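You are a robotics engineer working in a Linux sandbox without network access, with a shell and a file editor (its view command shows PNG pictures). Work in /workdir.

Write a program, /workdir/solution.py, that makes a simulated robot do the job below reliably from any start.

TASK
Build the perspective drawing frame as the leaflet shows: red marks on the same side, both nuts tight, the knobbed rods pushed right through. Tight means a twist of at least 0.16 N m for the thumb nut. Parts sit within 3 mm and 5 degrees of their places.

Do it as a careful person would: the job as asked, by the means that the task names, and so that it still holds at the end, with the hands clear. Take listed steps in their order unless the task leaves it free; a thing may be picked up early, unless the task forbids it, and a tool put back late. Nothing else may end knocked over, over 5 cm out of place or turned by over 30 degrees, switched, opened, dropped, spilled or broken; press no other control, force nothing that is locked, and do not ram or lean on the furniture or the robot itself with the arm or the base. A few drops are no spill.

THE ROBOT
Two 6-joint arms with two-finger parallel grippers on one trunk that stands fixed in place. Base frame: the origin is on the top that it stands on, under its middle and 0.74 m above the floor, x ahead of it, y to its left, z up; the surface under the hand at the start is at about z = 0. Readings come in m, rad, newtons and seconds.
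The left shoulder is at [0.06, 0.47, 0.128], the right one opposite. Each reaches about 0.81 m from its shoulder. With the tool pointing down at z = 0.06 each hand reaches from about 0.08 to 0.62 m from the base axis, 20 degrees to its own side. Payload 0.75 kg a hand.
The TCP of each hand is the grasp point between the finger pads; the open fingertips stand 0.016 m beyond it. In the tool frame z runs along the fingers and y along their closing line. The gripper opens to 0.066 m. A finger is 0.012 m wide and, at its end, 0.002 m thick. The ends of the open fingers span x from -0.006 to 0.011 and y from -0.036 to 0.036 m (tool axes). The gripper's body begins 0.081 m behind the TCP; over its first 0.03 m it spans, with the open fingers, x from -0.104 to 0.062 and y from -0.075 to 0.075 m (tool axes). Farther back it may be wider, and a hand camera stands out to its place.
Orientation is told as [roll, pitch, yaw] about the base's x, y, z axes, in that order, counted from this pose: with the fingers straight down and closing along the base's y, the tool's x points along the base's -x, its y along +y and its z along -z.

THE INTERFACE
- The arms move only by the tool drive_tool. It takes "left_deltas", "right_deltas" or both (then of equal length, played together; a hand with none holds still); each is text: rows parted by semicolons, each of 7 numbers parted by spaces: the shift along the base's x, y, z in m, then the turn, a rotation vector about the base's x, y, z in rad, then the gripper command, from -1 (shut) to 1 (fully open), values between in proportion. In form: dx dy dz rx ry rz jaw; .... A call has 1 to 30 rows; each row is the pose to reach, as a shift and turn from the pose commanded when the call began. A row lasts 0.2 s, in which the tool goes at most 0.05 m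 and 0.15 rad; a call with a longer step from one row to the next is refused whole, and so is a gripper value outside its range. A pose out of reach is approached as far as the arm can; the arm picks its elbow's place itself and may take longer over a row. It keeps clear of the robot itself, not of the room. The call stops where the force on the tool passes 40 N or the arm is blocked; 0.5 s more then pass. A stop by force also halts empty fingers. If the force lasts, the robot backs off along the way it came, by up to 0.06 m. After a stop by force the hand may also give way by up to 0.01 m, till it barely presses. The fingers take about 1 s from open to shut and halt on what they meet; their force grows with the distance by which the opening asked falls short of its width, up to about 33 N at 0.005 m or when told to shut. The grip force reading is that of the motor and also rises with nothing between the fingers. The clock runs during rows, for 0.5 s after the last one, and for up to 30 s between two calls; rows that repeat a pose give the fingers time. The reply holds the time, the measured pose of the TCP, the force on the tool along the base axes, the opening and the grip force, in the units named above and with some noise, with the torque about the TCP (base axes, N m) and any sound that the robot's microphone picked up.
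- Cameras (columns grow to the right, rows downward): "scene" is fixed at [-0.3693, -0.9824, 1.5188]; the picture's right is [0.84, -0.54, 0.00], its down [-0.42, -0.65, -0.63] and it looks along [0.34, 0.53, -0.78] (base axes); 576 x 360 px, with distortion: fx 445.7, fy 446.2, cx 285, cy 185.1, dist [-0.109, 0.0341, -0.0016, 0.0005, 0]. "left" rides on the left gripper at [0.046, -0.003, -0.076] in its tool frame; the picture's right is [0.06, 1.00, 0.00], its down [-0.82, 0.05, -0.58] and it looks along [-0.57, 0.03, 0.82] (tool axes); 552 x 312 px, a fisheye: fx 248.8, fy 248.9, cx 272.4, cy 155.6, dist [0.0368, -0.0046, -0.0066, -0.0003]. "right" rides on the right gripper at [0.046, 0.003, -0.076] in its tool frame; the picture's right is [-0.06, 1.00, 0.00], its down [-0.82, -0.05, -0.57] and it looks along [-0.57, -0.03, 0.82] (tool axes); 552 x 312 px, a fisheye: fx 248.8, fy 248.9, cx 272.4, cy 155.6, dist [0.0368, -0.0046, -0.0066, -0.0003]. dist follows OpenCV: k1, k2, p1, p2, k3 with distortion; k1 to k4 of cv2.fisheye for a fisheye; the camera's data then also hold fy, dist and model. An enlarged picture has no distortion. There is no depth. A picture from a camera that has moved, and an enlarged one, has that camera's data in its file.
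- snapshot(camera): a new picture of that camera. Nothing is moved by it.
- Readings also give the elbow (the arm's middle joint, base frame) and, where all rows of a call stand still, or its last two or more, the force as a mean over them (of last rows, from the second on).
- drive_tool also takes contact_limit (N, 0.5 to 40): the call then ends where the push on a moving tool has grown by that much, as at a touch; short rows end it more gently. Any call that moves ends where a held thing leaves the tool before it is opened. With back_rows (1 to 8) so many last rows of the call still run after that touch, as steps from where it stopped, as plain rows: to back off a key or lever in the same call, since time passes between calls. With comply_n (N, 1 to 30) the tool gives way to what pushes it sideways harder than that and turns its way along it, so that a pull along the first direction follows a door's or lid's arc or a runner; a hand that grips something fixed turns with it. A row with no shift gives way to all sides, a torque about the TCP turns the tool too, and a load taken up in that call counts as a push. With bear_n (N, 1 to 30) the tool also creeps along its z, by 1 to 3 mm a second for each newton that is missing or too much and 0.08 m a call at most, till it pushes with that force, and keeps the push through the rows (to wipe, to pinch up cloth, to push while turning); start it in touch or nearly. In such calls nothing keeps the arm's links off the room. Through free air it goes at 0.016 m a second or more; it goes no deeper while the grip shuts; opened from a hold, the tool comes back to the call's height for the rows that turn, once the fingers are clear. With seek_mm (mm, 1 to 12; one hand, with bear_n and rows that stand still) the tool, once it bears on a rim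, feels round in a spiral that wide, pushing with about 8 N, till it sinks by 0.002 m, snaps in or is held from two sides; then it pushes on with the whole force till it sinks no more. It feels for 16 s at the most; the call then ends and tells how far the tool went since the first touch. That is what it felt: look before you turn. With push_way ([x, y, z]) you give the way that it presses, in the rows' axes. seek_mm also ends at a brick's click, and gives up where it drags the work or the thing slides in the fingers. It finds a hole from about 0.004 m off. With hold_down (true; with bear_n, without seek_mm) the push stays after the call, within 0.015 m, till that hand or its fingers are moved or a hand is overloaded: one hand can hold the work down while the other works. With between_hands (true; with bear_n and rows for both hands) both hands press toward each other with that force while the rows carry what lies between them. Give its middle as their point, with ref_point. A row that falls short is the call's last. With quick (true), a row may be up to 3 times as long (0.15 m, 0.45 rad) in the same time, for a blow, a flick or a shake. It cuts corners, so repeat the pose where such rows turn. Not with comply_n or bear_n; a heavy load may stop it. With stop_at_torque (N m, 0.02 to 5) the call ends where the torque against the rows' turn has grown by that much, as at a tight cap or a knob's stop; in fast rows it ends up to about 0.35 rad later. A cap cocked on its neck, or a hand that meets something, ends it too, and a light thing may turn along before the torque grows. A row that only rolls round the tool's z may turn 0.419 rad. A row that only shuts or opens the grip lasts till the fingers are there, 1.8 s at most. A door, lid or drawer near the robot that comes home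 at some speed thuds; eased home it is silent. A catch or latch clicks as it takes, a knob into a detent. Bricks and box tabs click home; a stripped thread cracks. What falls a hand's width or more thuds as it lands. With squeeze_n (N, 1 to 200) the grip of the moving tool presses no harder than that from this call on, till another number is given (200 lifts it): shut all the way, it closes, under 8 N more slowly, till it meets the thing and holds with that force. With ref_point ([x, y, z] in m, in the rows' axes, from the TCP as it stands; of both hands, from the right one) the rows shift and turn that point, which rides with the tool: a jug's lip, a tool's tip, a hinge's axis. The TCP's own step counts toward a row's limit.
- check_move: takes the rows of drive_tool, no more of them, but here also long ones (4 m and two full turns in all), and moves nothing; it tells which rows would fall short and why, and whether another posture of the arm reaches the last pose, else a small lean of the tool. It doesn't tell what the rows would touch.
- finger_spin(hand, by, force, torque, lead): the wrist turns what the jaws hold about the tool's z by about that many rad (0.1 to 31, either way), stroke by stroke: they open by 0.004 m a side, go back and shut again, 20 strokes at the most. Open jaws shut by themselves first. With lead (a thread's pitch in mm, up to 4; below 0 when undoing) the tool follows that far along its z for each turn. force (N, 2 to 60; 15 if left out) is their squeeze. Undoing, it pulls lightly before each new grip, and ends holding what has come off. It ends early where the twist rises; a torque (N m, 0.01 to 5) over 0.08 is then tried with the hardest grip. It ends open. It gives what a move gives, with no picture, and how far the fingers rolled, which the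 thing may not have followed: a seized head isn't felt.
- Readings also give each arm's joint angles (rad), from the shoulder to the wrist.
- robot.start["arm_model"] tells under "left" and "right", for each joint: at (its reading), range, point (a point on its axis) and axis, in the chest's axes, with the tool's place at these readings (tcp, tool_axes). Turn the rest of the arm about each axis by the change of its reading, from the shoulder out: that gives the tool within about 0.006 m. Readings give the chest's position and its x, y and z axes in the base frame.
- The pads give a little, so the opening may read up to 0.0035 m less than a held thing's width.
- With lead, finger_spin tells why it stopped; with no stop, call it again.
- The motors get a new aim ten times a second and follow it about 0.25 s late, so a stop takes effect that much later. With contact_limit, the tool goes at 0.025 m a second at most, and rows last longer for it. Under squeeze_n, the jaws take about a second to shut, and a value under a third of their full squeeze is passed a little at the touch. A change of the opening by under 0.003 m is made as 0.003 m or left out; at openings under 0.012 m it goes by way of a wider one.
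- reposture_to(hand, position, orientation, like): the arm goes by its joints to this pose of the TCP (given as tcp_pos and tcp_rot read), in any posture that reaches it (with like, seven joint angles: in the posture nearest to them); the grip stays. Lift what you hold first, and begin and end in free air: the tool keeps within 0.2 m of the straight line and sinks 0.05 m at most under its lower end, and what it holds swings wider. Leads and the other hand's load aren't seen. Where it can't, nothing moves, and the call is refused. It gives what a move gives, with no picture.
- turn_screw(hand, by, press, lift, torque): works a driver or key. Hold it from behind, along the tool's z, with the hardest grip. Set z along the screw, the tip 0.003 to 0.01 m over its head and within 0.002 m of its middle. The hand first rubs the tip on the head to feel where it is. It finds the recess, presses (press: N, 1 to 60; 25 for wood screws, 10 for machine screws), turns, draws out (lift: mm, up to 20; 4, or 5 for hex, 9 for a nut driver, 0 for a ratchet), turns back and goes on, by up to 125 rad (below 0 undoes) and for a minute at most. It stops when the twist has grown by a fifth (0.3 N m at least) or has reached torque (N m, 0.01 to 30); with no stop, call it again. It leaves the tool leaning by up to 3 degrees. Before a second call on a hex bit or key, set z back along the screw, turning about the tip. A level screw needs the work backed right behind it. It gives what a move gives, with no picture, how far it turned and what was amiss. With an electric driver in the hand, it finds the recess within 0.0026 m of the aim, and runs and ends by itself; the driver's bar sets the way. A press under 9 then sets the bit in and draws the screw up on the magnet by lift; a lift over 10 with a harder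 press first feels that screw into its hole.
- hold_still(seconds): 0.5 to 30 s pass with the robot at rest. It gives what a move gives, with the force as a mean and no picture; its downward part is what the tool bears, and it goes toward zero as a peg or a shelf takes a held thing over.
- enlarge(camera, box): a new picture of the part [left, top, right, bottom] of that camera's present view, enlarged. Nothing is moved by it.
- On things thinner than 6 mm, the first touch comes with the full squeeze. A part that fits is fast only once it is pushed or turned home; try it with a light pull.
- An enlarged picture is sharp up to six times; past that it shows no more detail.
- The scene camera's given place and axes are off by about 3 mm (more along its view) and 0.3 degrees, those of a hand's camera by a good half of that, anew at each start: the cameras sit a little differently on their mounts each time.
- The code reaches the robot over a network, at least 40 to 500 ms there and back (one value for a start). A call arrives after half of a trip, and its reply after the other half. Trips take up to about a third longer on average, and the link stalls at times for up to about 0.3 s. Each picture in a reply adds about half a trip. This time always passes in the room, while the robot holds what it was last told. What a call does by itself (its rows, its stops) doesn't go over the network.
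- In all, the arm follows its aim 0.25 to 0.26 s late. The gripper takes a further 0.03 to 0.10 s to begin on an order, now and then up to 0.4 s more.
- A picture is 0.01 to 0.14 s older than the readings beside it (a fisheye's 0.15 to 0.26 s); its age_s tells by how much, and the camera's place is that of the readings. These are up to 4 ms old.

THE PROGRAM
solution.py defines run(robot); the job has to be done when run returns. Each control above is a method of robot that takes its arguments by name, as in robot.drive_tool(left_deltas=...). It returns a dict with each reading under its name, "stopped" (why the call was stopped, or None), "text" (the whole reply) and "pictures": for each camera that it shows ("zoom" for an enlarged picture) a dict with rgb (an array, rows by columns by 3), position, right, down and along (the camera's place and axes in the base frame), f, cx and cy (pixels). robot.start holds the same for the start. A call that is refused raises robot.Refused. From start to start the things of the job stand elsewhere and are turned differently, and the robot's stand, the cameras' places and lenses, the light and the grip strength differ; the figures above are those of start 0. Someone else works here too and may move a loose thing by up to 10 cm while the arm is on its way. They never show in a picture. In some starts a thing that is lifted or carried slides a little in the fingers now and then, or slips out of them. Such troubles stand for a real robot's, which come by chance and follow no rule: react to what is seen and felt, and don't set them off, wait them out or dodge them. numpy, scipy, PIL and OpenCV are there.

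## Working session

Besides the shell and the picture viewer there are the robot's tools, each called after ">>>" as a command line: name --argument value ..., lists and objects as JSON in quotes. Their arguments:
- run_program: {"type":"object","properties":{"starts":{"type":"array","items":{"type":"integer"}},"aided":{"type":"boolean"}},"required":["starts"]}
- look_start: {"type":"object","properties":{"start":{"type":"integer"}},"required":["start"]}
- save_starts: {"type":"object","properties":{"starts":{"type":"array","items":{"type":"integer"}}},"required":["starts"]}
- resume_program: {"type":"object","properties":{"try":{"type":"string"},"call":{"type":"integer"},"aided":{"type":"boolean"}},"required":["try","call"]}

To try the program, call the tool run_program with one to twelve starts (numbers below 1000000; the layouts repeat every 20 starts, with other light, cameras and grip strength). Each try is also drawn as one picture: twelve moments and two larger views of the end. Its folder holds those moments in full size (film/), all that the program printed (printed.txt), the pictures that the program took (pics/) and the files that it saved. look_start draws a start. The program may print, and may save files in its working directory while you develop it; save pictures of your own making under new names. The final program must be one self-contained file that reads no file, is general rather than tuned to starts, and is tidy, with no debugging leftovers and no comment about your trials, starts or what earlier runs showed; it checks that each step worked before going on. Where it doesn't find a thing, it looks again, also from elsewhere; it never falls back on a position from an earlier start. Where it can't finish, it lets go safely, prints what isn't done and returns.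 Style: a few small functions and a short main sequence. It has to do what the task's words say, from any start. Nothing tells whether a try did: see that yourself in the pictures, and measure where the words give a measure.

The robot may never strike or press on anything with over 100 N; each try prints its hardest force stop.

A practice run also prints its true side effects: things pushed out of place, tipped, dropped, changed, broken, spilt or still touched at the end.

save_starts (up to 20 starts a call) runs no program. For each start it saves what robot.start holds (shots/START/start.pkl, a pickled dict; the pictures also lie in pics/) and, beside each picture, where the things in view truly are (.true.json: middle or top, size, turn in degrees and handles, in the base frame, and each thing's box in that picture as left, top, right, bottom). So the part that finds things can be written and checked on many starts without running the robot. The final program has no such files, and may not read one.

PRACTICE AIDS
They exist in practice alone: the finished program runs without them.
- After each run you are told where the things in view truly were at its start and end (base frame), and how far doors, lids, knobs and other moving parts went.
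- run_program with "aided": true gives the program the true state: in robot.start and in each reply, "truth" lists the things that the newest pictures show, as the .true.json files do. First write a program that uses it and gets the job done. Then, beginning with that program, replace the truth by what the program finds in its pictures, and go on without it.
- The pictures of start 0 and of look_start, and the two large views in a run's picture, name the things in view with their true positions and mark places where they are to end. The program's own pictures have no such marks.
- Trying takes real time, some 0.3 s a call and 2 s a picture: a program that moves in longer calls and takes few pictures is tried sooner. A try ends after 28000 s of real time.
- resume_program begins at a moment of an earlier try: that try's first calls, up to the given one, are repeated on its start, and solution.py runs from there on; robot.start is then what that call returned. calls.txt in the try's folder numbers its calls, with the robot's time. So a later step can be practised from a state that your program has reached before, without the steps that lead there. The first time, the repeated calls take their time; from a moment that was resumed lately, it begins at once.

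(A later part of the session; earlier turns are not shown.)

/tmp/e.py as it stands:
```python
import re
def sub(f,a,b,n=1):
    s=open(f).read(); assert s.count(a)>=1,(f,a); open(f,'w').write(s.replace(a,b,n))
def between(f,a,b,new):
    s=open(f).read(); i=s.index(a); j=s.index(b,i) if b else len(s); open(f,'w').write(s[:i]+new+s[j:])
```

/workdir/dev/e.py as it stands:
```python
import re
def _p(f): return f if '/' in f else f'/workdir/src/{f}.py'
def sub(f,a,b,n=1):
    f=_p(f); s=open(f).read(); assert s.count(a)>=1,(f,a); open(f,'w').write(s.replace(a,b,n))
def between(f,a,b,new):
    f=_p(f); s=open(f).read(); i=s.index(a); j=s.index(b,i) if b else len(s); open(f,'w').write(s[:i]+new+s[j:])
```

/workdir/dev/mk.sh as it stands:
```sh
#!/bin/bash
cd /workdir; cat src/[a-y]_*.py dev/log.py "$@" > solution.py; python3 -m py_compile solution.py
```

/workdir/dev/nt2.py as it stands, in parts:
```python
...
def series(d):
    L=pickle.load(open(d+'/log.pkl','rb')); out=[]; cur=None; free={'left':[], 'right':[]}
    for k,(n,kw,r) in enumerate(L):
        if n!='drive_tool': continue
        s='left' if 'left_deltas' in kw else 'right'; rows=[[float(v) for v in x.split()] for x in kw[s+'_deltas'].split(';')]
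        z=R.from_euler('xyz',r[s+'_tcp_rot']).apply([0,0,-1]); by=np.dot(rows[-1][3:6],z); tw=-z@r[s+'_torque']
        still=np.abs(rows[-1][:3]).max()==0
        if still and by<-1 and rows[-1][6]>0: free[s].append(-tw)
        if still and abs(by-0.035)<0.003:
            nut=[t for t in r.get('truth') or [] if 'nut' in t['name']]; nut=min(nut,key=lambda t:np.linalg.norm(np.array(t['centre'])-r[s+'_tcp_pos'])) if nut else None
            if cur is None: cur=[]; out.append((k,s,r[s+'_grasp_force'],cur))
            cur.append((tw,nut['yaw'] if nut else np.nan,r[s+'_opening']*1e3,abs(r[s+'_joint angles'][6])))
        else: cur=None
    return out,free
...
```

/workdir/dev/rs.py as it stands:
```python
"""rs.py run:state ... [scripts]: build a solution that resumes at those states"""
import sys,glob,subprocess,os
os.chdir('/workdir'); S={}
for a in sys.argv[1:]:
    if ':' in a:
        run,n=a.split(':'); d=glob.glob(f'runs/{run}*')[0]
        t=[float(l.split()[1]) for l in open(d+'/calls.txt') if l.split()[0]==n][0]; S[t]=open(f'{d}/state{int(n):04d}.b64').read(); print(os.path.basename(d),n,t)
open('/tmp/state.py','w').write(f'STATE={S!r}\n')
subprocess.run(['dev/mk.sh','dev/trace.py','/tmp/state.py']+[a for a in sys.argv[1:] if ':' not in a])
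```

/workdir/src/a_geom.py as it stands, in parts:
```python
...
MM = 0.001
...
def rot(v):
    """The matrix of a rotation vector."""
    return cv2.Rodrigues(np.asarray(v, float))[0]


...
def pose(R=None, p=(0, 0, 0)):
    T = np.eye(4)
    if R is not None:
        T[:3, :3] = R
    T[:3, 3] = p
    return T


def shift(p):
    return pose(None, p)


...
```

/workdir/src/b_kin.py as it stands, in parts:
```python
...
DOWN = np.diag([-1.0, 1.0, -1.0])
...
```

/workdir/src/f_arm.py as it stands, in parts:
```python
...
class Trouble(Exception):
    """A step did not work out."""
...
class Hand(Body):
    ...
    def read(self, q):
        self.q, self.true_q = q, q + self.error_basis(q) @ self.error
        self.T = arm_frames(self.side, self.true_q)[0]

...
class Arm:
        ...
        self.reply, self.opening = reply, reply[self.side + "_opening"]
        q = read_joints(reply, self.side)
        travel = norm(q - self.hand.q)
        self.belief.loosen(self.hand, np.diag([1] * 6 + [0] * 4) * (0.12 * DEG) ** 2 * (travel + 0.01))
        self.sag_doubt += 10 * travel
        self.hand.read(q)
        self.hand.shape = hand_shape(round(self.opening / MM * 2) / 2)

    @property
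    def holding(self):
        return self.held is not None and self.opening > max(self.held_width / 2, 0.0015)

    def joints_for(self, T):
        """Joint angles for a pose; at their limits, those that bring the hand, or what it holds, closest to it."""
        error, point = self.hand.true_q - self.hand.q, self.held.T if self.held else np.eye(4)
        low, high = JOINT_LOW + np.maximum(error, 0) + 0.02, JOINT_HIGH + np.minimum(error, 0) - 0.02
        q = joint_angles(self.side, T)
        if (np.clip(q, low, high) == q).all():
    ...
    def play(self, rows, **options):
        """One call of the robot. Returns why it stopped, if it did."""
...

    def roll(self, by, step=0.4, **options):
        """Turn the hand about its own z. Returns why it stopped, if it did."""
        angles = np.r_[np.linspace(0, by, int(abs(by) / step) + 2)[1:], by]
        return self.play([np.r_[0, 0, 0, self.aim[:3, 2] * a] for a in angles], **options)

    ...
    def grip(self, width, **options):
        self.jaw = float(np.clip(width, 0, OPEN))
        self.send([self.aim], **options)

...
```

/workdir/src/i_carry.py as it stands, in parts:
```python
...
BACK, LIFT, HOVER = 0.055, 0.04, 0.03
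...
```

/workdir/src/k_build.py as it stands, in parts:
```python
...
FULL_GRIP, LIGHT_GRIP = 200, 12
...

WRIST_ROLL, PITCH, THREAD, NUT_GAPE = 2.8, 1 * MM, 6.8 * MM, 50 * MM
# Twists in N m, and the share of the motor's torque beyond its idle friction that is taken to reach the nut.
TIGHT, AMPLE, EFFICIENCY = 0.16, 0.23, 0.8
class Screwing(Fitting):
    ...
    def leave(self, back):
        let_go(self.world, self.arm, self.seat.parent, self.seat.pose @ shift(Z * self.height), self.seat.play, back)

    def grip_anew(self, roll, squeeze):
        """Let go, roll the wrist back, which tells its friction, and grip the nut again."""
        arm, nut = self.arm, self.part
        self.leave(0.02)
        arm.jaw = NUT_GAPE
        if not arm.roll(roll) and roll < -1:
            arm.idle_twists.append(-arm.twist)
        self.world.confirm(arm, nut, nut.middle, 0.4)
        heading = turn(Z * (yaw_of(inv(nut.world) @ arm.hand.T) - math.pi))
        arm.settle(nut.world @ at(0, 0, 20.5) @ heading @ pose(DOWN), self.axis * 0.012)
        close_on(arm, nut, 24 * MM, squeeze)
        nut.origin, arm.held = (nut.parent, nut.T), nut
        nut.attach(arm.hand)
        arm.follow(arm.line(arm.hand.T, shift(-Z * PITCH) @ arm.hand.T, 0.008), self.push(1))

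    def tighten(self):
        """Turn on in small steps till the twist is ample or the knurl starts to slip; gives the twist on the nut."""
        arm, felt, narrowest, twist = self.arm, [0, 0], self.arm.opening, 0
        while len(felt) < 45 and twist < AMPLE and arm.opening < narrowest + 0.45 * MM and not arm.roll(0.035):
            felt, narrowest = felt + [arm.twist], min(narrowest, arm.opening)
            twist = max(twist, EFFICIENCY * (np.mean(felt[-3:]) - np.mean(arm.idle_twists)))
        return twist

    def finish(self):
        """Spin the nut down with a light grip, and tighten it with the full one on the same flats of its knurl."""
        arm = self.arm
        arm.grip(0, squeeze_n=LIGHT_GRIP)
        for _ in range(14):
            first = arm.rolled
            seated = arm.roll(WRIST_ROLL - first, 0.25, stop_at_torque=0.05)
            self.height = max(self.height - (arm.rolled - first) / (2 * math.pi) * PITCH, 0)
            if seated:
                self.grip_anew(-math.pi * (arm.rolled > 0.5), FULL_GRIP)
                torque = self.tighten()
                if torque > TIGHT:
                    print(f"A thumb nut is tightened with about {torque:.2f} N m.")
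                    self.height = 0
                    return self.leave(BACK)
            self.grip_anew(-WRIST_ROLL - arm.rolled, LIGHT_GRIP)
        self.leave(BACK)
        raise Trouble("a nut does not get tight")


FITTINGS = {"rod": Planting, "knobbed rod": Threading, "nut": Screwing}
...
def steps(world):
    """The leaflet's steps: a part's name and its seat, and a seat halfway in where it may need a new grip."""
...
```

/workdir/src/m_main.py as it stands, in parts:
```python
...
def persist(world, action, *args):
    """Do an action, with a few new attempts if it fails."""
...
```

```bash
cd /workdir; python3 - <<'EOF'
exec(open('/workdir/dev/e.py').read())
between('f_arm','''    def roll(self''','''    @property
    def rolled''','''    def roll(self, by, step=0.4, about=(0, 0, 0), **options):
        """Turn the hand about its own z, through a point in its axes. Returns why it stopped, if it did."""
        R, angles = self.aim[:3, :3], np.r_[np.linspace(0, by, int(abs(by) / step) + 2)[1:], by]
        return self.play([np.r_[R @ (about - rot(Z * a) @ about), R @ Z * a] for a in angles], **options)

''')
sub('k_build','''WRIST_ROLL, PITCH, THREAD, NUT_GAPE = 2.8, 1 * MM, 6.8 * MM, 50 * MM
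''','''WRIST_ROLL, PITCH, THREAD, NUT_GAPE, MID_PAD = 2.8, 1 * MM, 6.8 * MM, 50 * MM, 3 * MM * X
''')
sub('k_build','''    def grip_anew(self, roll, squeeze):
        """Let go, roll the wrist back, which tells its friction, and grip the nut again."""''','''    def grip_anew(self, roll, squeeze, pad=0 * X):
        """Let go, roll the wrist back, which tells its friction, and grip the nut again with this point of the pads."""''')
sub('k_build','''@ heading @ pose(DOWN), self.axis * 0.012)''','''@ heading @ pose(DOWN) @ shift(-pad), self.axis * 0.012)''')
sub('k_build','''        while len(felt) < 45 and twist < AMPLE and arm.opening < narrowest + 0.45 * MM and not arm.roll(0.035):
''','''        while len(felt) < 45 and twist < AMPLE and arm.opening < narrowest + 0.45 * MM:
            if arm.roll(0.035, about=MID_PAD):
                break
''')
sub('k_build','''(arm.rolled > 0.5), FULL_GRIP)''','''(arm.rolled > 0.5), FULL_GRIP, MID_PAD)''')
EOF
sed -i 's/still=np.abs(rows\[-1\]\[:3\]).max()==0/still=np.abs(rows[-1][:3]).max()<0.0003/' dev/nt2.py
grep "===== nut" runs/048_start{410,324}/trace.txt; awk 'length>120' src/*.py; python3 dev/rs.py 048_start410:253 048_start324:$(grep -m1 "===== nut" runs/048_start324/trace.txt | tr -d '[' | cut -d' ' -f1)
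```

```text
runs/048_start410/trace.txt:[253 662s] install ===== nut
runs/048_start410/trace.txt:[357 907s] install ===== nut
runs/048_start324/trace.txt:[213 476s] install ===== nut
runs/048_start324/trace.txt:[333 708s] install ===== nut
048_start410 253 661.7
048_start324 213 475.9
```

```bash
cd /workdir; cat > dev/nn.py <<'EOF'

def resumed(w):
    for step in itertools.islice(steps(w),sum(t.built for t in w.things),8): persist(w,install,*step)
EOF
python3 dev/rs.py 048_start410:253 048_start324:213 dev/nn.py
```

```text
048_start410 253 661.7
048_start324 213 475.9
```

>>> resume_program --try "048_start410" --call 253 --aided true

```text
start 410: the program ran to its end; ended at 1254 s after 235 calls; force stops 0; side effects: none; picture: runs/050_start410/film.png
truly, at the start (base frame, m): weighted base board middle [0.252, 0.072, 0.019], turned 21.0 degrees; drilled upright middle [0.288, 0.39, 0.09], turned -120.0 degrees; drilled upright middle [0.255, 0.334, 0.09], turned -120.0 degrees; plain grid rod middle [0.231, 0.425, 0.085], turned -123.0 degrees; plain grid rod middle [0.204, 0.39, 0.085], turned -120.0 degrees; plain grid rod middle [0.182, 0.351, 0.085], turned -120.0 degrees; sight post middle [0.383, 0.476, 0.031], turned -2.0 degrees; peep sight middle [0.16, 0.308, 0.043], turned -120.0 degrees; knobbed grid rod middle [0.384, -0.234, 0.02], turned 165.0 degrees; knobbed grid rod middle [0.432, -0.247, 0.02], turned 165.0 degrees; head rail middle [0.163, -0.239, 0.008], turned 49.0 degrees; thumb nut middle [0.451, 0.078, 0.009], turned 93.0 degrees; thumb nut middle [0.504, -0.227, 0.009], turned -98.0 degrees; drilled stand middle [0.223, 0.347, 0.015], turned -120.0 degrees; notched rest middle [0.409, -0.238, 0.012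], turned -105.0 degrees; leaflet middle [0.615, 0.1, 0.133], turned -91.0 degrees
truly, at the end (base frame, m): weighted base board middle [0.22, 0.036, 0.019], turned -92.0 degrees; drilled upright middle [0.28, -0.057, 0.098], turned -94.0 degrees; drilled upright middle [0.287, 0.124, 0.097], turned -95.0 degrees; plain grid rod middle [0.292, -0.007, 0.092], turned -96.0 degrees; plain grid rod middle [0.293, 0.033, 0.092], turned 39.0 degrees; plain grid rod middle [0.295, 0.073, 0.092], turned -51.0 degrees; sight post middle [0.383, 0.476, 0.031], turned -2.0 degrees; peep sight middle [0.159, 0.308, 0.043], turned -120.0 degrees; knobbed grid rod middle [0.384, -0.234, 0.02], turned 165.0 degrees; knobbed grid rod middle [0.432, -0.247, 0.02], turned 165.0 degrees; head rail middle [0.287, 0.033, 0.165], turned -92.0 degrees; thumb nut middle [0.286, 0.124, 0.182], turned 10.0 degrees; thumb nut middle [0.279, -0.057, 0.182], turned -60.0 degrees; drilled stand middle [0.221, 0.347, 0.015], turned -120.0 degrees; leaflet middle [0.615, 0.1, 0.133], turned -91.0 degrees; notched rest middle [0.409, -0.238, 0.012], turned -105.0 degrees
A thumb nut is tightened with about 0.24 N m.
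A thumb nut is tightened with about 0.17 N m.
```

>>> resume_program --try "048_start324" --call 213 --aided true

```text
start 324: the program ran to its end; ended at 957 s after 227 calls; force stops 0; side effects: none; picture: runs/051_start324/film.png
truly, at the start (base frame, m): weighted base board middle [0.226, 0.078, 0.019], turned -28.0 degrees; drilled upright middle [0.293, 0.442, 0.09], turned -55.0 degrees; drilled upright middle [0.33, 0.389, 0.09], turned -55.0 degrees; plain grid rod middle [0.232, 0.403, 0.085], turned -55.0 degrees; plain grid rod middle [0.258, 0.366, 0.085], turned -55.0 degrees; plain grid rod middle [0.283, 0.329, 0.085], turned -55.0 degrees; sight post middle [0.444, 0.126, 0.031], turned -110.0 degrees; peep sight middle [0.312, 0.291, 0.043], turned -55.0 degrees; knobbed grid rod middle [0.31, -0.225, 0.02], turned 175.0 degrees; knobbed grid rod middle [0.36, -0.229, 0.02], turned 175.0 degrees; head rail middle [0.186, -0.225, 0.008], turned -108.0 degrees; thumb nut middle [0.454, -0.097, 0.009], turned -21.0 degrees; thumb nut middle [0.519, -0.143, 0.009], turned -116.0 degrees; notched rest middle [0.335, -0.224, 0.012], turned -95.0 degrees; leaflet middle [0.586, 0.153, 0.133], turned -89.0 degrees; drilled stand middle [0.304, 0.365, 0.015], turned -55.0 degrees
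truly, at the end (base frame, m): weighted base board middle [0.224, 0.021, 0.019], turned -84.0 degrees; drilled upright middle [0.298, -0.062, 0.097], turned -86.0 degrees; drilled upright middle [0.279, 0.118, 0.097], turned -86.0 degrees; plain grid rod middle [0.303, -0.011, 0.092], turned -18.0 degrees; plain grid rod middle [0.298, 0.029, 0.092], turned -84.0 degrees; plain grid rod middle [0.294, 0.069, 0.092], turned -81.0 degrees; sight post middle [0.444, 0.126, 0.031], turned -110.0 degrees; peep sight middle [0.312, 0.291, 0.043], turned -55.0 degrees; knobbed grid rod middle [0.31, -0.225, 0.02], turned 175.0 degrees; knobbed grid rod middle [0.36, -0.229, 0.02], turned 175.0 degrees; head rail middle [0.292, 0.028, 0.165], turned -83.0 degrees; thumb nut middle [0.298, -0.062, 0.182], turned 3.0 degrees; thumb nut middle [0.279, 0.117, 0.182], turned -39.0 degrees; drilled stand middle [0.304, 0.365, 0.015], turned -55.0 degrees; leaflet middle [0.586, 0.153, 0.133], turned -89.0 degrees; notched rest middle [0.335, -0.224, 0.012], turned -95.0 degrees
A thumb nut is tightened with about 0.21 N m.
A thumb nut is tightened with about 0.21 N m.
```

```bash
cd /workdir; python3 dev/nt2.py 05 | cut -c1-150
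```

```text
410 89 r gf 21 free 0.055 yaw -47..-61 n9 op 21.4..21.6 22 24 29 28 30 31 34 34 39
410 220 l gf 21 free 0.053 yaw 29..10 n13 op 21.4..21.9 20 21 21 20 15 20 16 25 19 21 30 26 23
324 89 r gf 21 free 0.040 yaw 11..2 n8 op 21.6..22.3 23 24 26 27 32 32 30 31
324 203 l gf 21 free 0.052 yaw -4..-39 n22 op 21.6..22.3 13 14 15 14 11 18 18 19 15 24 16 22 17 22 25 27 25 33 30 33 26 28
```

```bash
cd /workdir; python3 - <<'EOF'
exec(open('/workdir/dev/e.py').read())
sub('k_build','narrowest + 0.45 * MM','narrowest + 0.8 * MM')
sub('k_build','the knurl starts to slip;','the knurl slips;')
between('k_build','''        """Spin the nut down''','''        self.leave(BACK)
        raise Trouble("a nut''','''        """Spin the nut down with a light grip, and tighten it with the full one on the same flats of its knurl.

        A twist that is only just enough is tried for again.
        """
        arm, twists = self.arm, []
        arm.grip(0, squeeze_n=LIGHT_GRIP)
        for _ in range(14):
            first = arm.rolled
            seated = arm.roll(WRIST_ROLL - first, 0.25, stop_at_torque=0.05)
            self.height = max(self.height - (arm.rolled - first) / (2 * math.pi) * PITCH, 0)
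            if seated:
                self.grip_anew(-math.pi * (arm.rolled > 0.5), FULL_GRIP, MID_PAD)
                twists.append(self.tighten())
                if max(twists) > max(AMPLE - 0.025 * len(twists), TIGHT):
                    print(f"A thumb nut is tightened with about {max(twists):.2f} N m.")
                    self.height = 0
                    return self.leave(BACK)
            self.grip_anew(-WRIST_ROLL - arm.rolled, LIGHT_GRIP)
''')
EOF
awk 'length>120' src/*.py; cat src/l_check.py; dev/mk.sh dev/trace.py
```

```text
# ---------------------------------------------------------------- checking the work

ASTRAY = {"upright": spread((0.2, 0.2, 0.3), (1, 0.2, 1)), "rod": spread(0.2, (1, 1, 0)),
          "rail": spread((0.3, 2, 0.2), (1, 0, 0.3)), "nut": spread((0.2, 0.2, 1), 0),
          "knobbed rod": spread((0.2, 1, 3), (0.2, 0, 0)), "post": spread((0.2, 0.2, 2), 0.5),
          "peep sight": spread((0.2, 0.2, 2), 1)}
# Points to look at, and the sides to look from, in the board's axes.
INSPECTION = (((100, 65, 110), (0.12, -0.7, 0.7)), ((-80, 65, 115), (-0.5, -0.55, 0.65)),
              ((0, -75, 55), (0.6, 0.2, 0.75)))
MOVABLE, TOLERANCE = ("knobbed rod", "post", "peep sight", "rail"), 1.8 * MM


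def stray(part):
    """How far a part that is built in stands from its place."""
    middle = part.shape.skin.mean(0)
    return norm(apply(part.T, middle) - apply(part.seat.pose, middle))


def inspect(world):
    """Look the frame over; gives the parts that are off their places."""
    board, parts = world.named("board")[0], [thing for thing in world.things if thing.built]
    for part in parts:
        world.belief.loosen(part, ASTRAY[part.name])
    for point, (x, y, z) in INSPECTION:
        sides = [board.T[:3, :3] @ side for side in ((x, y, z), (x, -y, z))]
        view = world.look_from(apply(board.T, np.multiply(point, MM)), sides, 0.2, 0.6)
        world.belief.loosen(board, spread((1, 1, 0), (0, 0, 0.4)))
        for thing in [board] + parts:
            world.fit(view, thing)
    return [part for part in parts if part.name in MOVABLE and stray(part) > TOLERANCE]


def true_up(world):
    """Press home what has shifted since it was built in; the rail comes last, as it sets the frame upright."""
    for _ in range(4):
        strays = inspect(world)
        if not strays:
            return
        for part in sorted(strays, key=lambda part: part.name == "rail"):
            push_home(world, part, part.seat)
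    raise Trouble("not in place: " + ", ".join(part.name for part in strays))
```

>>> run_program --starts '[445,446,447,448,449,450,451,452,453,301]' --aided true

```text
start 445: the program ran to its end; ended at 1598 s after 796 calls; force stops 0; side effects: none; picture: runs/052_start445/film.png
truly, at the start (base frame, m): weighted base board middle [0.342, 0.003, 0.019], turned -91.0 degrees; drilled upright middle [0.354, 0.362, 0.09], turned -98.0 degrees; drilled upright middle [0.345, 0.297, 0.09], turned -98.0 degrees; plain grid rod middle [0.283, 0.375, 0.085], turned -98.0 degrees; plain grid rod middle [0.277, 0.33, 0.085], turned -98.0 degrees; plain grid rod middle [0.271, 0.286, 0.085], turned -98.0 degrees; sight post middle [0.212, 0.254, 0.031], turned 94.0 degrees; peep sight middle [0.266, 0.238, 0.043], turned -98.0 degrees; knobbed grid rod middle [0.325, -0.323, 0.02], turned 171.0 degrees; knobbed grid rod middle [0.374, -0.33, 0.02], turned 171.0 degrees; head rail middle [0.169, -0.274, 0.008], turned -75.0 degrees; thumb nut middle [0.372, -0.174, 0.009], turned 70.0 degrees; thumb nut middle [0.456, -0.153, 0.009], turned 141.0 degrees; drilled stand middle [0.31, 0.297, 0.015], turned -98.0 degrees; notched rest middle [0.35, -0.323, 0.012], turned -98.0 degrees; leaflet middle [0.656, 0.005, 0.133], turned -90.0 degrees
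truly, at the end (base frame, m): weighted base board middle [0.217, 0.023, 0.019], turned -89.0 degrees; drilled upright middle [0.284, -0.066, 0.097], turned -90.0 degrees; drilled upright middle [0.28, 0.116, 0.097], turned -91.0 degrees; plain grid rod middle [0.293, -0.015, 0.092], turned 87.0 degrees; plain grid rod middle [0.292, 0.025, 0.092], turned -90.0 degrees; plain grid rod middle [0.291, 0.065, 0.092], turned -75.0 degrees; sight post middle [0.142, 0.021, 0.042], turned 91.0 degrees; peep sight middle [0.142, 0.021, 0.085], turned -88.0 degrees; knobbed grid rod middle [0.282, 0.02, 0.116], turned -179.0 degrees; knobbed grid rod middle [0.282, 0.019, 0.076], turned -179.0 degrees; head rail middle [0.286, 0.025, 0.165], turned -88.0 degrees; thumb nut middle [0.284, -0.066, 0.181], turned 87.0 degrees; thumb nut middle [0.28, 0.116, 0.181], turned -87.0 degrees; drilled stand middle [0.308, 0.298, 0.015], turned -99.0 degrees; notched rest middle [0.35, -0.323, 0.012], turned -98.0 degrees
A thumb nut is tightened with about 0.27 N m.
A thumb nut is tightened with about 0.23 N m.
The frame is built, and its parts are seen to be in their places.

start 446: the program ran to its end; ended at 1545 s after 703 calls; force stops 0; side effects: none; picture: runs/052_start446/film.png
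truly, at the start (base frame, m): weighted base board middle [0.361, -0.023, 0.019], turned -89.0 degrees; drilled upright middle [0.412, 0.36, 0.09], turned -82.0 degrees; drilled upright middle [0.422, 0.295, 0.09], turned -82.0 degrees; plain grid rod middle [0.341, 0.352, 0.085], turned -82.0 degrees; plain grid rod middle [0.347, 0.308, 0.085], turned -82.0 degrees; plain grid rod middle [0.353, 0.263, 0.085], turned -82.0 degrees; sight post middle [0.183, -0.083, 0.031], turned 15.0 degrees; peep sight middle [0.362, 0.216, 0.043], turned -82.0 degrees; knobbed grid rod middle [0.362, -0.316, 0.02], turned -173.0 degrees; knobbed grid rod middle [0.411, -0.309, 0.02], turned -173.0 degrees; head rail middle [0.099, -0.204, 0.008], turned -69.0 degrees; thumb nut middle [0.499, -0.174, 0.009], turned -58.0 degrees; thumb nut middle [0.533, -0.322, 0.009], turned 93.0 degrees; notched rest middle [0.386, -0.31, 0.012], turned -82.0 degrees; drilled stand middle [0.388, 0.285, 0.015], turned -82.0 degrees; leaflet middle [0.64, -0.068, 0.133], turned -88.0 degrees
truly, at the end (base frame, m): weighted base board middle [0.219, 0.028, 0.019], turned -96.0 degrees; drilled upright middle [0.274, -0.069, 0.097], turned -97.0 degrees; drilled upright middle [0.293, 0.111, 0.097], turned -98.0 degrees; plain grid rod middle [0.293, 0.02, 0.092], turned -33.0 degrees; plain grid rod middle [0.289, -0.019, 0.092], turned -103.0 degrees; plain grid rod middle [0.297, 0.06, 0.092], turned -55.0 degrees; sight post middle [0.144, 0.036, 0.042], turned -96.0 degrees; peep sight middle [0.144, 0.035, 0.085], turned -96.0 degrees; knobbed grid rod middle [0.283, 0.016, 0.076], turned 172.0 degrees; knobbed grid rod middle [0.283, 0.016, 0.116], turned 172.0 degrees; head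 rail middle [0.287, 0.021, 0.165], turned -96.0 degrees; thumb nut middle [0.274, -0.069, 0.181], turned -119.0 degrees; thumb nut middle [0.293, 0.111, 0.182], turned -61.0 degrees; notched rest middle [0.386, -0.31, 0.012], turned -82.0 degrees; drilled stand middle [0.386, 0.286, 0.015], turned -82.0 degrees
A thumb nut is tightened with about 0.23 N m.
A thumb nut is tightened with about 0.23 N m.
The frame is built, and its parts are seen to be in their places.

start 447: the program ran to its end; ended at 1520 s after 673 calls; force stops 1, the hardest at 40 N; side effects: none; picture: runs/052_start447/film.png
truly, at the start (base frame, m): weighted base board middle [0.247, 0.069, 0.019], turned -13.0 degrees; drilled upright middle [0.474, 0.381, 0.09], turned -104.0 degrees; drilled upright middle [0.459, 0.318, 0.09], turned -104.0 degrees; plain grid rod middle [0.405, 0.401, 0.085], turned -104.0 degrees; plain grid rod middle [0.394, 0.358, 0.085], turned -104.0 degrees; plain grid rod middle [0.383, 0.314, 0.085], turned -104.0 degrees; sight post middle [0.258, 0.476, 0.031], turned -57.0 degrees; peep sight middle [0.374, 0.267, 0.043], turned -104.0 degrees; knobbed grid rod middle [0.339, -0.227, 0.02], turned -156.0 degrees; knobbed grid rod middle [0.385, -0.206, 0.02], turned -156.0 degrees; head rail middle [0.146, -0.204, 0.008], turned 105.0 degrees; thumb nut middle [0.46, -0.04, 0.009], turned 31.0 degrees; thumb nut middle [0.476, -0.103, 0.009], turned 148.0 degrees; drilled stand middle [0.423, 0.322, 0.015], turned -104.0 degrees; notched rest middle [0.361, -0.214, 0.012], turned -65.0 degrees; leaflet middle [0.652, 0.062, 0.133], turned -89.0 degrees
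truly, at the end (base frame, m): weighted base board middle [0.232, 0.045, 0.019], turned -87.0 degrees; drilled upright middle [0.303, -0.042, 0.097], turned -88.0 degrees; drilled upright middle [0.292, 0.139, 0.097], turned -88.0 degrees; plain grid rod middle [0.309, 0.009, 0.092], turned -87.0 degrees; plain grid rod middle [0.307, 0.049, 0.092], turned -85.0 degrees; plain grid rod middle [0.305, 0.089, 0.092], turned -40.0 degrees; sight post middle [0.157, 0.041, 0.042], turned 93.0 degrees; peep sight middle [0.157, 0.041, 0.085], turned -87.0 degrees; knobbed grid rod middle [0.298, 0.044, 0.076], turned -178.0 degrees; knobbed grid rod middle [0.297, 0.044, 0.116], turned -178.0 degrees; head rail middle [0.301, 0.049, 0.165], turned -86.0 degrees; thumb nut middle [0.292, 0.139, 0.182], turned -111.0 degrees; thumb nut middle [0.303, -0.042, 0.181], turned -133.0 degrees; drilled stand middle [0.422, 0.322, 0.015], turned -104.0 degrees; notched rest middle [0.361, -0.214, 0.012], turned -66.0 degrees
A thumb nut is tightened with about 0.24 N m.
A thumb nut is tightened with about 0.25 N m.
The frame is built, and its parts are seen to be in their places.

start 448: the program ran to its end; ended at 1897 s after 922 calls; force stops 0; side effects: none; picture: runs/052_start448/film.png
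truly, at the start (base frame, m): weighted base board middle [0.371, -0.044, 0.019], turned 10.0 degrees; drilled upright middle [0.404, 0.27, 0.09], turned -91.0 degrees; drilled upright middle [0.403, 0.205, 0.09], turned -91.0 degrees; plain grid rod middle [0.332, 0.274, 0.085], turned -91.0 degrees; plain grid rod middle [0.332, 0.229, 0.085], turned -91.0 degrees; plain grid rod middle [0.331, 0.184, 0.085], turned -91.0 degrees; sight post middle [0.182, 0.154, 0.031], turned -60.0 degrees; peep sight middle [0.332, 0.136, 0.043], turned -91.0 degrees; knobbed grid rod middle [0.315, -0.37, 0.02], turned 176.0 degrees; knobbed grid rod middle [0.365, -0.373, 0.02], turned 176.0 degrees; head rail middle [0.219, -0.334, 0.008], turned -79.0 degrees; thumb nut middle [0.477, -0.239, 0.009], turned -95.0 degrees; thumb nut middle [0.605, -0.367, 0.009], turned -73.0 degrees; notched rest middle [0.34, -0.368, 0.012], turned -93.0 degrees; drilled stand middle [0.368, 0.2, 0.015], turned -91.0 degrees; leaflet middle [0.651, -0.052, 0.133], turned -91.0 degrees
truly, at the end (base frame, m): weighted base board middle [0.19, -0.003, 0.019], turned -74.0 degrees; drilled upright middle [0.277, -0.072, 0.097], turned -73.0 degrees; drilled upright middle [0.228, 0.103, 0.097], turned -77.0 degrees; plain grid rod middle [0.273, -0.021, 0.092], turned -75.0 degrees; plain grid rod middle [0.251, 0.056, 0.092], turned -72.0 degrees; plain grid rod middle [0.262, 0.018, 0.092], turned -70.0 degrees; sight post middle [0.118, -0.023, 0.042], turned 106.0 degrees; peep sight middle [0.117, -0.023, 0.085], turned -74.0 degrees; knobbed grid rod middle [0.254, 0.01, 0.076], turned -164.0 degrees; knobbed grid rod middle [0.254, 0.01, 0.116], turned -164.0 degrees; head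 rail middle [0.256, 0.016, 0.165], turned -74.0 degrees; thumb nut middle [0.277, -0.072, 0.181], turned -66.0 degrees; thumb nut middle [0.228, 0.103, 0.181], turned 7.0 degrees; notched rest middle [0.339, -0.368, 0.012], turned -93.0 degrees; drilled stand middle [0.366, 0.201, 0.015], turned -92.0 degrees
A thumb nut is tightened with about 0.24 N m.
A thumb nut is tightened with about 0.25 N m.
The frame is built, and its parts are seen to be in their places.

start 449: the program ran to its end; ended at 1582 s after 751 calls; force stops 0; side effects: none; picture: runs/052_start449/film.png
truly, at the start (base frame, m): weighted base board middle [0.308, 0.022, 0.019], turned -98.0 degrees; drilled upright middle [0.42, 0.358, 0.09], turned -107.0 degrees; drilled upright middle [0.401, 0.296, 0.09], turned -107.0 degrees; plain grid rod middle [0.352, 0.382, 0.085], turned -107.0 degrees; plain grid rod middle [0.339, 0.339, 0.085], turned -107.0 degrees; plain grid rod middle [0.326, 0.295, 0.085], turned -107.0 degrees; sight post middle [0.145, 0.29, 0.031], turned -136.0 degrees; peep sight middle [0.314, 0.249, 0.043], turned -107.0 degrees; knobbed grid rod middle [0.29, -0.267, 0.02], turned 174.0 degrees; knobbed grid rod middle [0.34, -0.272, 0.02], turned 174.0 degrees; head rail middle [0.102, -0.236, 0.008], turned -101.0 degrees; thumb nut middle [0.42, -0.163, 0.009], turned 69.0 degrees; thumb nut middle [0.51, -0.153, 0.009], turned 147.0 degrees; drilled stand middle [0.366, 0.301, 0.015], turned -107.0 degrees; notched rest middle [0.315, -0.266, 0.012], turned -96.0 degrees; leaflet middle [0.592, 0.096, 0.133], turned -87.0 degrees
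truly, at the end (base frame, m): weighted base board middle [0.208, 0.035, 0.019], turned -86.0 degrees; drilled upright middle [0.279, -0.051, 0.097], turned -87.0 degrees; drilled upright middle [0.267, 0.13, 0.097], turned -89.0 degrees; plain grid rod middle [0.285, 0.0, 0.092], turned -90.0 degrees; plain grid rod middle [0.283, 0.04, 0.092], turned -84.0 degrees; plain grid rod middle [0.281, 0.08, 0.092], turned -83.0 degrees; sight post middle [0.133, 0.031, 0.042], turned -87.0 degrees; peep sight middle [0.133, 0.031, 0.085], turned -86.0 degrees; knobbed grid rod middle [0.274, 0.034, 0.116], turned -176.0 degrees; knobbed grid rod middle [0.273, 0.034, 0.076], turned -177.0 degrees; head rail middle [0.277, 0.04, 0.165], turned -86.0 degrees; thumb nut middle [0.279, -0.051, 0.181], turned -92.0 degrees; thumb nut middle [0.267, 0.13, 0.181], turned 147.0 degrees; notched rest middle [0.314, -0.266, 0.012], turned -96.0 degrees; drilled stand middle [0.364, 0.301, 0.015], turned -107.0 degrees
A thumb nut is tightened with about 0.23 N m.
A thumb nut is tightened with about 0.24 N m.
The frame is built, and its parts are seen to be in their places.

start 450: the program ran to its end; ended at 1946 s after 833 calls; force stops 0; side effects: none; picture: runs/052_start450/film.png
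truly, at the start (base frame, m): weighted base board middle [0.252, 0.072, 0.019], turned 21.0 degrees; drilled upright middle [0.288, 0.39, 0.09], turned -120.0 degrees; drilled upright middle [0.255, 0.334, 0.09], turned -120.0 degrees; plain grid rod middle [0.231, 0.424, 0.085], turned -121.0 degrees; plain grid rod middle [0.205, 0.39, 0.085], turned -120.0 degrees; plain grid rod middle [0.182, 0.351, 0.085], turned -120.0 degrees; sight post middle [0.383, 0.476, 0.031], turned -2.0 degrees; peep sight middle [0.16, 0.308, 0.043], turned -120.0 degrees; knobbed grid rod middle [0.384, -0.234, 0.02], turned 165.0 degrees; knobbed grid rod middle [0.432, -0.247, 0.02], turned 165.0 degrees; head rail middle [0.163, -0.239, 0.008], turned 49.0 degrees; thumb nut middle [0.451, 0.078, 0.009], turned 93.0 degrees; thumb nut middle [0.504, -0.227, 0.009], turned -98.0 degrees; drilled stand middle [0.223, 0.347, 0.015], turned -120.0 degrees; notched rest middle [0.409, -0.238, 0.012], turned -105.0 degrees; leaflet middle [0.615, 0.1, 0.133], turned -91.0 degrees
truly, at the end (base frame, m): weighted base board middle [0.215, 0.036, 0.019], turned -85.0 degrees; drilled upright middle [0.288, -0.049, 0.097], turned -86.0 degrees; drilled upright middle [0.272, 0.133, 0.097], turned -88.0 degrees; plain grid rod middle [0.293, 0.003, 0.092], turned -83.0 degrees; plain grid rod middle [0.29, 0.043, 0.092], turned -82.0 degrees; plain grid rod middle [0.286, 0.083, 0.092], turned -87.0 degrees; sight post middle [0.141, 0.03, 0.042], turned -84.0 degrees; peep sight middle [0.14, 0.03, 0.085], turned 96.0 degrees; knobbed grid rod middle [0.281, 0.037, 0.116], turned -175.0 degrees; knobbed grid rod middle [0.281, 0.037, 0.076], turned -175.0 degrees; head rail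 middle [0.283, 0.042, 0.165], turned -85.0 degrees; thumb nut middle [0.272, 0.133, 0.181], turned -30.0 degrees; thumb nut middle [0.288, -0.049, 0.181], turned -65.0 degrees; drilled stand middle [0.221, 0.349, 0.015], turned -121.0 degrees; notched rest middle [0.407, -0.238, 0.012], turned -106.0 degrees
A thumb nut is tightened with about 0.24 N m.
A thumb nut is tightened with about 0.23 N m.
The frame is built, and its parts are seen to be in their places.

start 451: the program ran to its end; ended at 1234 s after 614 calls; force stops 0; side effects: none; picture: runs/052_start451/film.png
truly, at the start (base frame, m): weighted base board middle [0.238, 0.032, 0.019], turned -104.0 degrees; drilled upright middle [0.316, 0.365, 0.09], turned -88.0 degrees; drilled upright middle [0.318, 0.3, 0.09], turned -88.0 degrees; plain grid rod middle [0.244, 0.366, 0.085], turned -89.0 degrees; plain grid rod middle [0.245, 0.321, 0.085], turned -89.0 degrees; plain grid rod middle [0.246, 0.276, 0.085], turned -89.0 degrees; sight post middle [0.245, 0.43, 0.031], turned 161.0 degrees; peep sight middle [0.249, 0.228, 0.043], turned -88.0 degrees; knobbed grid rod middle [0.339, -0.29, 0.02], turned -179.0 degrees; knobbed grid rod middle [0.389, -0.289, 0.02], turned -179.0 degrees; head rail middle [0.189, -0.325, 0.008], turned 104.0 degrees; thumb nut middle [0.418, -0.053, 0.009], turned 118.0 degrees; thumb nut middle [0.469, -0.167, 0.009], turned -167.0 degrees; drilled stand middle [0.283, 0.294, 0.015], turned -88.0 degrees; leaflet middle [0.56, 0.119, 0.133], turned -91.0 degrees; notched rest middle [0.364, -0.286, 0.012], turned -88.0 degrees
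truly, at the end (base frame, m): weighted base board middle [0.212, 0.038, 0.019], turned -93.0 degrees; drilled upright middle [0.273, -0.056, 0.097], turned -95.0 degrees; drilled upright middle [0.281, 0.126, 0.097], turned -95.0 degrees; plain grid rod middle [0.286, -0.005, 0.092], turned 60.0 degrees; plain grid rod middle [0.288, 0.074, 0.092], turned -93.0 degrees; plain grid rod middle [0.287, 0.034, 0.092], turned -69.0 degrees; sight post middle [0.137, 0.041, 0.042], turned 87.0 degrees; peep sight middle [0.137, 0.041, 0.085], turned -93.0 degrees; knobbed grid rod middle [0.277, 0.03, 0.076], turned 177.0 degrees; knobbed grid rod middle [0.277, 0.029, 0.116], turned 177.0 degrees; head rail middle [0.281, 0.034, 0.165], turned -92.0 degrees; thumb nut middle [0.281, 0.126, 0.181], turned 148.0 degrees; thumb nut middle [0.273, -0.056, 0.181], turned 45.0 degrees; drilled stand middle [0.282, 0.294, 0.015], turned -88.0 degrees; notched rest middle [0.363, -0.286, 0.012], turned -89.0 degrees
A thumb nut is tightened with about 0.24 N m.
A thumb nut is tightened with about 0.25 N m.
The frame is built, and its parts are seen to be in their places.

start 452: the program ran to its end; ended at 2801 s after 1098 calls; force stops 0; side effects: none; picture: runs/052_start452/film.png
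truly, at the start (base frame, m): weighted base board middle [0.331, -0.044, 0.019], turned -5.0 degrees; drilled upright middle [0.242, 0.326, 0.09], turned -59.0 degrees; drilled upright middle [0.276, 0.271, 0.09], turned -59.0 degrees; plain grid rod middle [0.179, 0.291, 0.085], turned -59.0 degrees; plain grid rod middle [0.202, 0.253, 0.085], turned -59.0 degrees; plain grid rod middle [0.225, 0.215, 0.085], turned -59.0 degrees; sight post middle [0.422, 0.343, 0.031], turned 24.0 degrees; peep sight middle [0.252, 0.175, 0.043], turned -59.0 degrees; knobbed grid rod middle [0.366, -0.337, 0.02], turned -168.0 degrees; knobbed grid rod middle [0.415, -0.326, 0.02], turned -168.0 degrees; head rail middle [0.089, -0.267, 0.008], turned -66.0 degrees; thumb nut middle [0.483, -0.22, 0.009], turned 176.0 degrees; thumb nut middle [0.494, -0.323, 0.009], turned -108.0 degrees; notched rest middle [0.39, -0.328, 0.012], turned -78.0 degrees; drilled stand middle [0.248, 0.248, 0.015], turned -59.0 degrees; leaflet middle [0.631, -0.023, 0.133], turned -93.0 degrees
truly, at the end (base frame, m): weighted base board middle [0.219, -0.003, 0.019], turned -97.0 degrees; drilled upright middle [0.272, -0.101, 0.097], turned -97.0 degrees; drilled upright middle [0.295, 0.079, 0.097], turned -98.0 degrees; plain grid rod middle [0.288, -0.052, 0.092], turned -48.0 degrees; plain grid rod middle [0.293, -0.013, 0.092], turned -75.0 degrees; plain grid rod middle [0.298, 0.027, 0.092], turned -94.0 degrees; sight post middle [0.145, 0.007, 0.042], turned -97.0 degrees; peep sight middle [0.166, 0.098, 0.039], turned -101.0 degrees; knobbed grid rod middle [0.283, -0.016, 0.076], turned 172.0 degrees; knobbed grid rod middle [0.283, -0.016, 0.116], turned 172.0 degrees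; head rail middle [0.288, -0.012, 0.165], turned -97.0 degrees; thumb nut middle [0.295, 0.079, 0.182], turned 122.0 degrees; thumb nut middle [0.272, -0.101, 0.181], turned -70.0 degrees; drilled stand middle [0.248, 0.249, 0.015], turned -59.0 degrees; notched rest middle [0.39, -0.328, 0.012], turned -77.0 degrees
A thumb nut is tightened with about 0.23 N m.
A thumb nut is tightened with about 0.25 N m.
The frame is not finished: lost: peep sight. Not built in: peep sight.

start 453: the program ran to its end; ended at 1429 s after 698 calls; force stops 0; side effects: none; picture: runs/052_start453/film.png
truly, at the start (base frame, m): weighted base board middle [0.27, 0.011, 0.019], turned 172.0 degrees; drilled upright middle [0.336, 0.346, 0.09], turned -108.0 degrees; drilled upright middle [0.316, 0.284, 0.09], turned -108.0 degrees; plain grid rod middle [0.268, 0.371, 0.085], turned -108.0 degrees; plain grid rod middle [0.254, 0.328, 0.085], turned -108.0 degrees; plain grid rod middle [0.241, 0.285, 0.085], turned -108.0 degrees; sight post middle [0.402, 0.378, 0.031], turned 137.0 degrees; peep sight middle [0.228, 0.238, 0.043], turned -108.0 degrees; knobbed grid rod middle [0.292, -0.264, 0.02], turned 178.0 degrees; knobbed grid rod middle [0.342, -0.265, 0.02], turned 178.0 degrees; head rail middle [0.122, -0.273, 0.008], turned 22.0 degrees; thumb nut middle [0.381, -0.138, 0.009], turned -91.0 degrees; thumb nut middle [0.436, -0.232, 0.009], turned 177.0 degrees; drilled stand middle [0.281, 0.29, 0.015], turned -108.0 degrees; leaflet middle [0.555, 0.032, 0.133], turned -83.0 degrees; notched rest middle [0.317, -0.262, 0.012], turned -92.0 degrees
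truly, at the end (base frame, m): weighted base board middle [0.234, 0.038, 0.019], turned -100.0 degrees; drilled upright middle [0.282, -0.063, 0.097], turned -102.0 degrees; drilled upright middle [0.315, 0.115, 0.097], turned -103.0 degrees; plain grid rod middle [0.308, 0.024, 0.092], turned -97.0 degrees; plain grid rod middle [0.315, 0.063, 0.092], turned -97.0 degrees; plain grid rod middle [0.301, -0.015, 0.092], turned -55.0 degrees; sight post middle [0.16, 0.051, 0.042], turned 80.0 degrees; peep sight middle [0.16, 0.051, 0.085], turned -100.0 degrees; knobbed grid rod middle [0.297, 0.021, 0.116], turned 169.0 degrees; knobbed grid rod middle [0.297, 0.021, 0.076], turned 170.0 degrees; head rail middle [0.302, 0.025, 0.165], turned -100.0 degrees; thumb nut middle [0.315, 0.115, 0.181], turned -24.0 degrees; thumb nut middle [0.282, -0.063, 0.181], turned 128.0 degrees; drilled stand middle [0.28, 0.291, 0.015], turned -108.0 degrees; notched rest middle [0.316, -0.261, 0.012], turned -92.0 degrees
A thumb nut is tightened with about 0.23 N m.
A thumb nut is tightened with about 0.23 N m.
The frame is built, and its parts are seen to be in their places.

start 301: the program ran to its end; ended at 1448 s after 718 calls; force stops 0; side effects: none; picture: runs/052_start301/film.png
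truly, at the start (base frame, m): weighted base board middle [0.309, 0.025, 0.019], turned -92.0 degrees; drilled upright middle [0.291, 0.362, 0.09], turned -106.0 degrees; drilled upright middle [0.273, 0.299, 0.09], turned -106.0 degrees; plain grid rod middle [0.222, 0.384, 0.085], turned -106.0 degrees; plain grid rod middle [0.21, 0.341, 0.085], turned -106.0 degrees; plain grid rod middle [0.198, 0.297, 0.085], turned -106.0 degrees; sight post middle [0.371, 0.189, 0.031], turned 121.0 degrees; peep sight middle [0.187, 0.25, 0.043], turned -106.0 degrees; knobbed grid rod middle [0.221, -0.251, 0.02], turned 164.0 degrees; knobbed grid rod middle [0.269, -0.264, 0.02], turned 164.0 degrees; head rail middle [0.132, -0.128, 0.008], turned -95.0 degrees; thumb nut middle [0.346, -0.181, 0.009], turned 34.0 degrees; thumb nut middle [0.368, -0.232, 0.009], turned -156.0 degrees; drilled stand middle [0.238, 0.304, 0.015], turned -106.0 degrees; leaflet middle [0.583, 0.017, 0.133], turned -90.0 degrees; notched rest middle [0.246, -0.254, 0.012], turned -106.0 degrees
truly, at the end (base frame, m): weighted base board middle [0.218, 0.029, 0.019], turned -90.0 degrees; drilled upright middle [0.282, -0.063, 0.097], turned -91.0 degrees; drilled upright middle [0.283, 0.119, 0.097], turned -93.0 degrees; plain grid rod middle [0.292, -0.012, 0.092], turned -92.0 degrees; plain grid rod middle [0.292, 0.028, 0.092], turned -88.0 degrees; plain grid rod middle [0.292, 0.068, 0.092], turned -89.0 degrees; sight post middle [0.142, 0.029, 0.042], turned 89.0 degrees; peep sight middle [0.142, 0.028, 0.085], turned 89.0 degrees; knobbed grid rod middle [0.283, 0.023, 0.116], turned 180.0 degrees; knobbed grid rod middle [0.283, 0.023, 0.076], turned 179.0 degrees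; head rail middle [0.287, 0.028, 0.165], turned -90.0 degrees; thumb nut middle [0.282, -0.063, 0.181], turned 79.0 degrees; thumb nut middle [0.283, 0.119, 0.181], turned 151.0 degrees; drilled stand middle [0.238, 0.304, 0.015], turned -106.0 degrees; notched rest middle [0.242, -0.254, 0.012], turned -105.0 degrees
A thumb nut is tightened with about 0.23 N m.
A thumb nut is tightened with about 0.23 N m.
The frame is built, and its parts are seen to be in their places.
```

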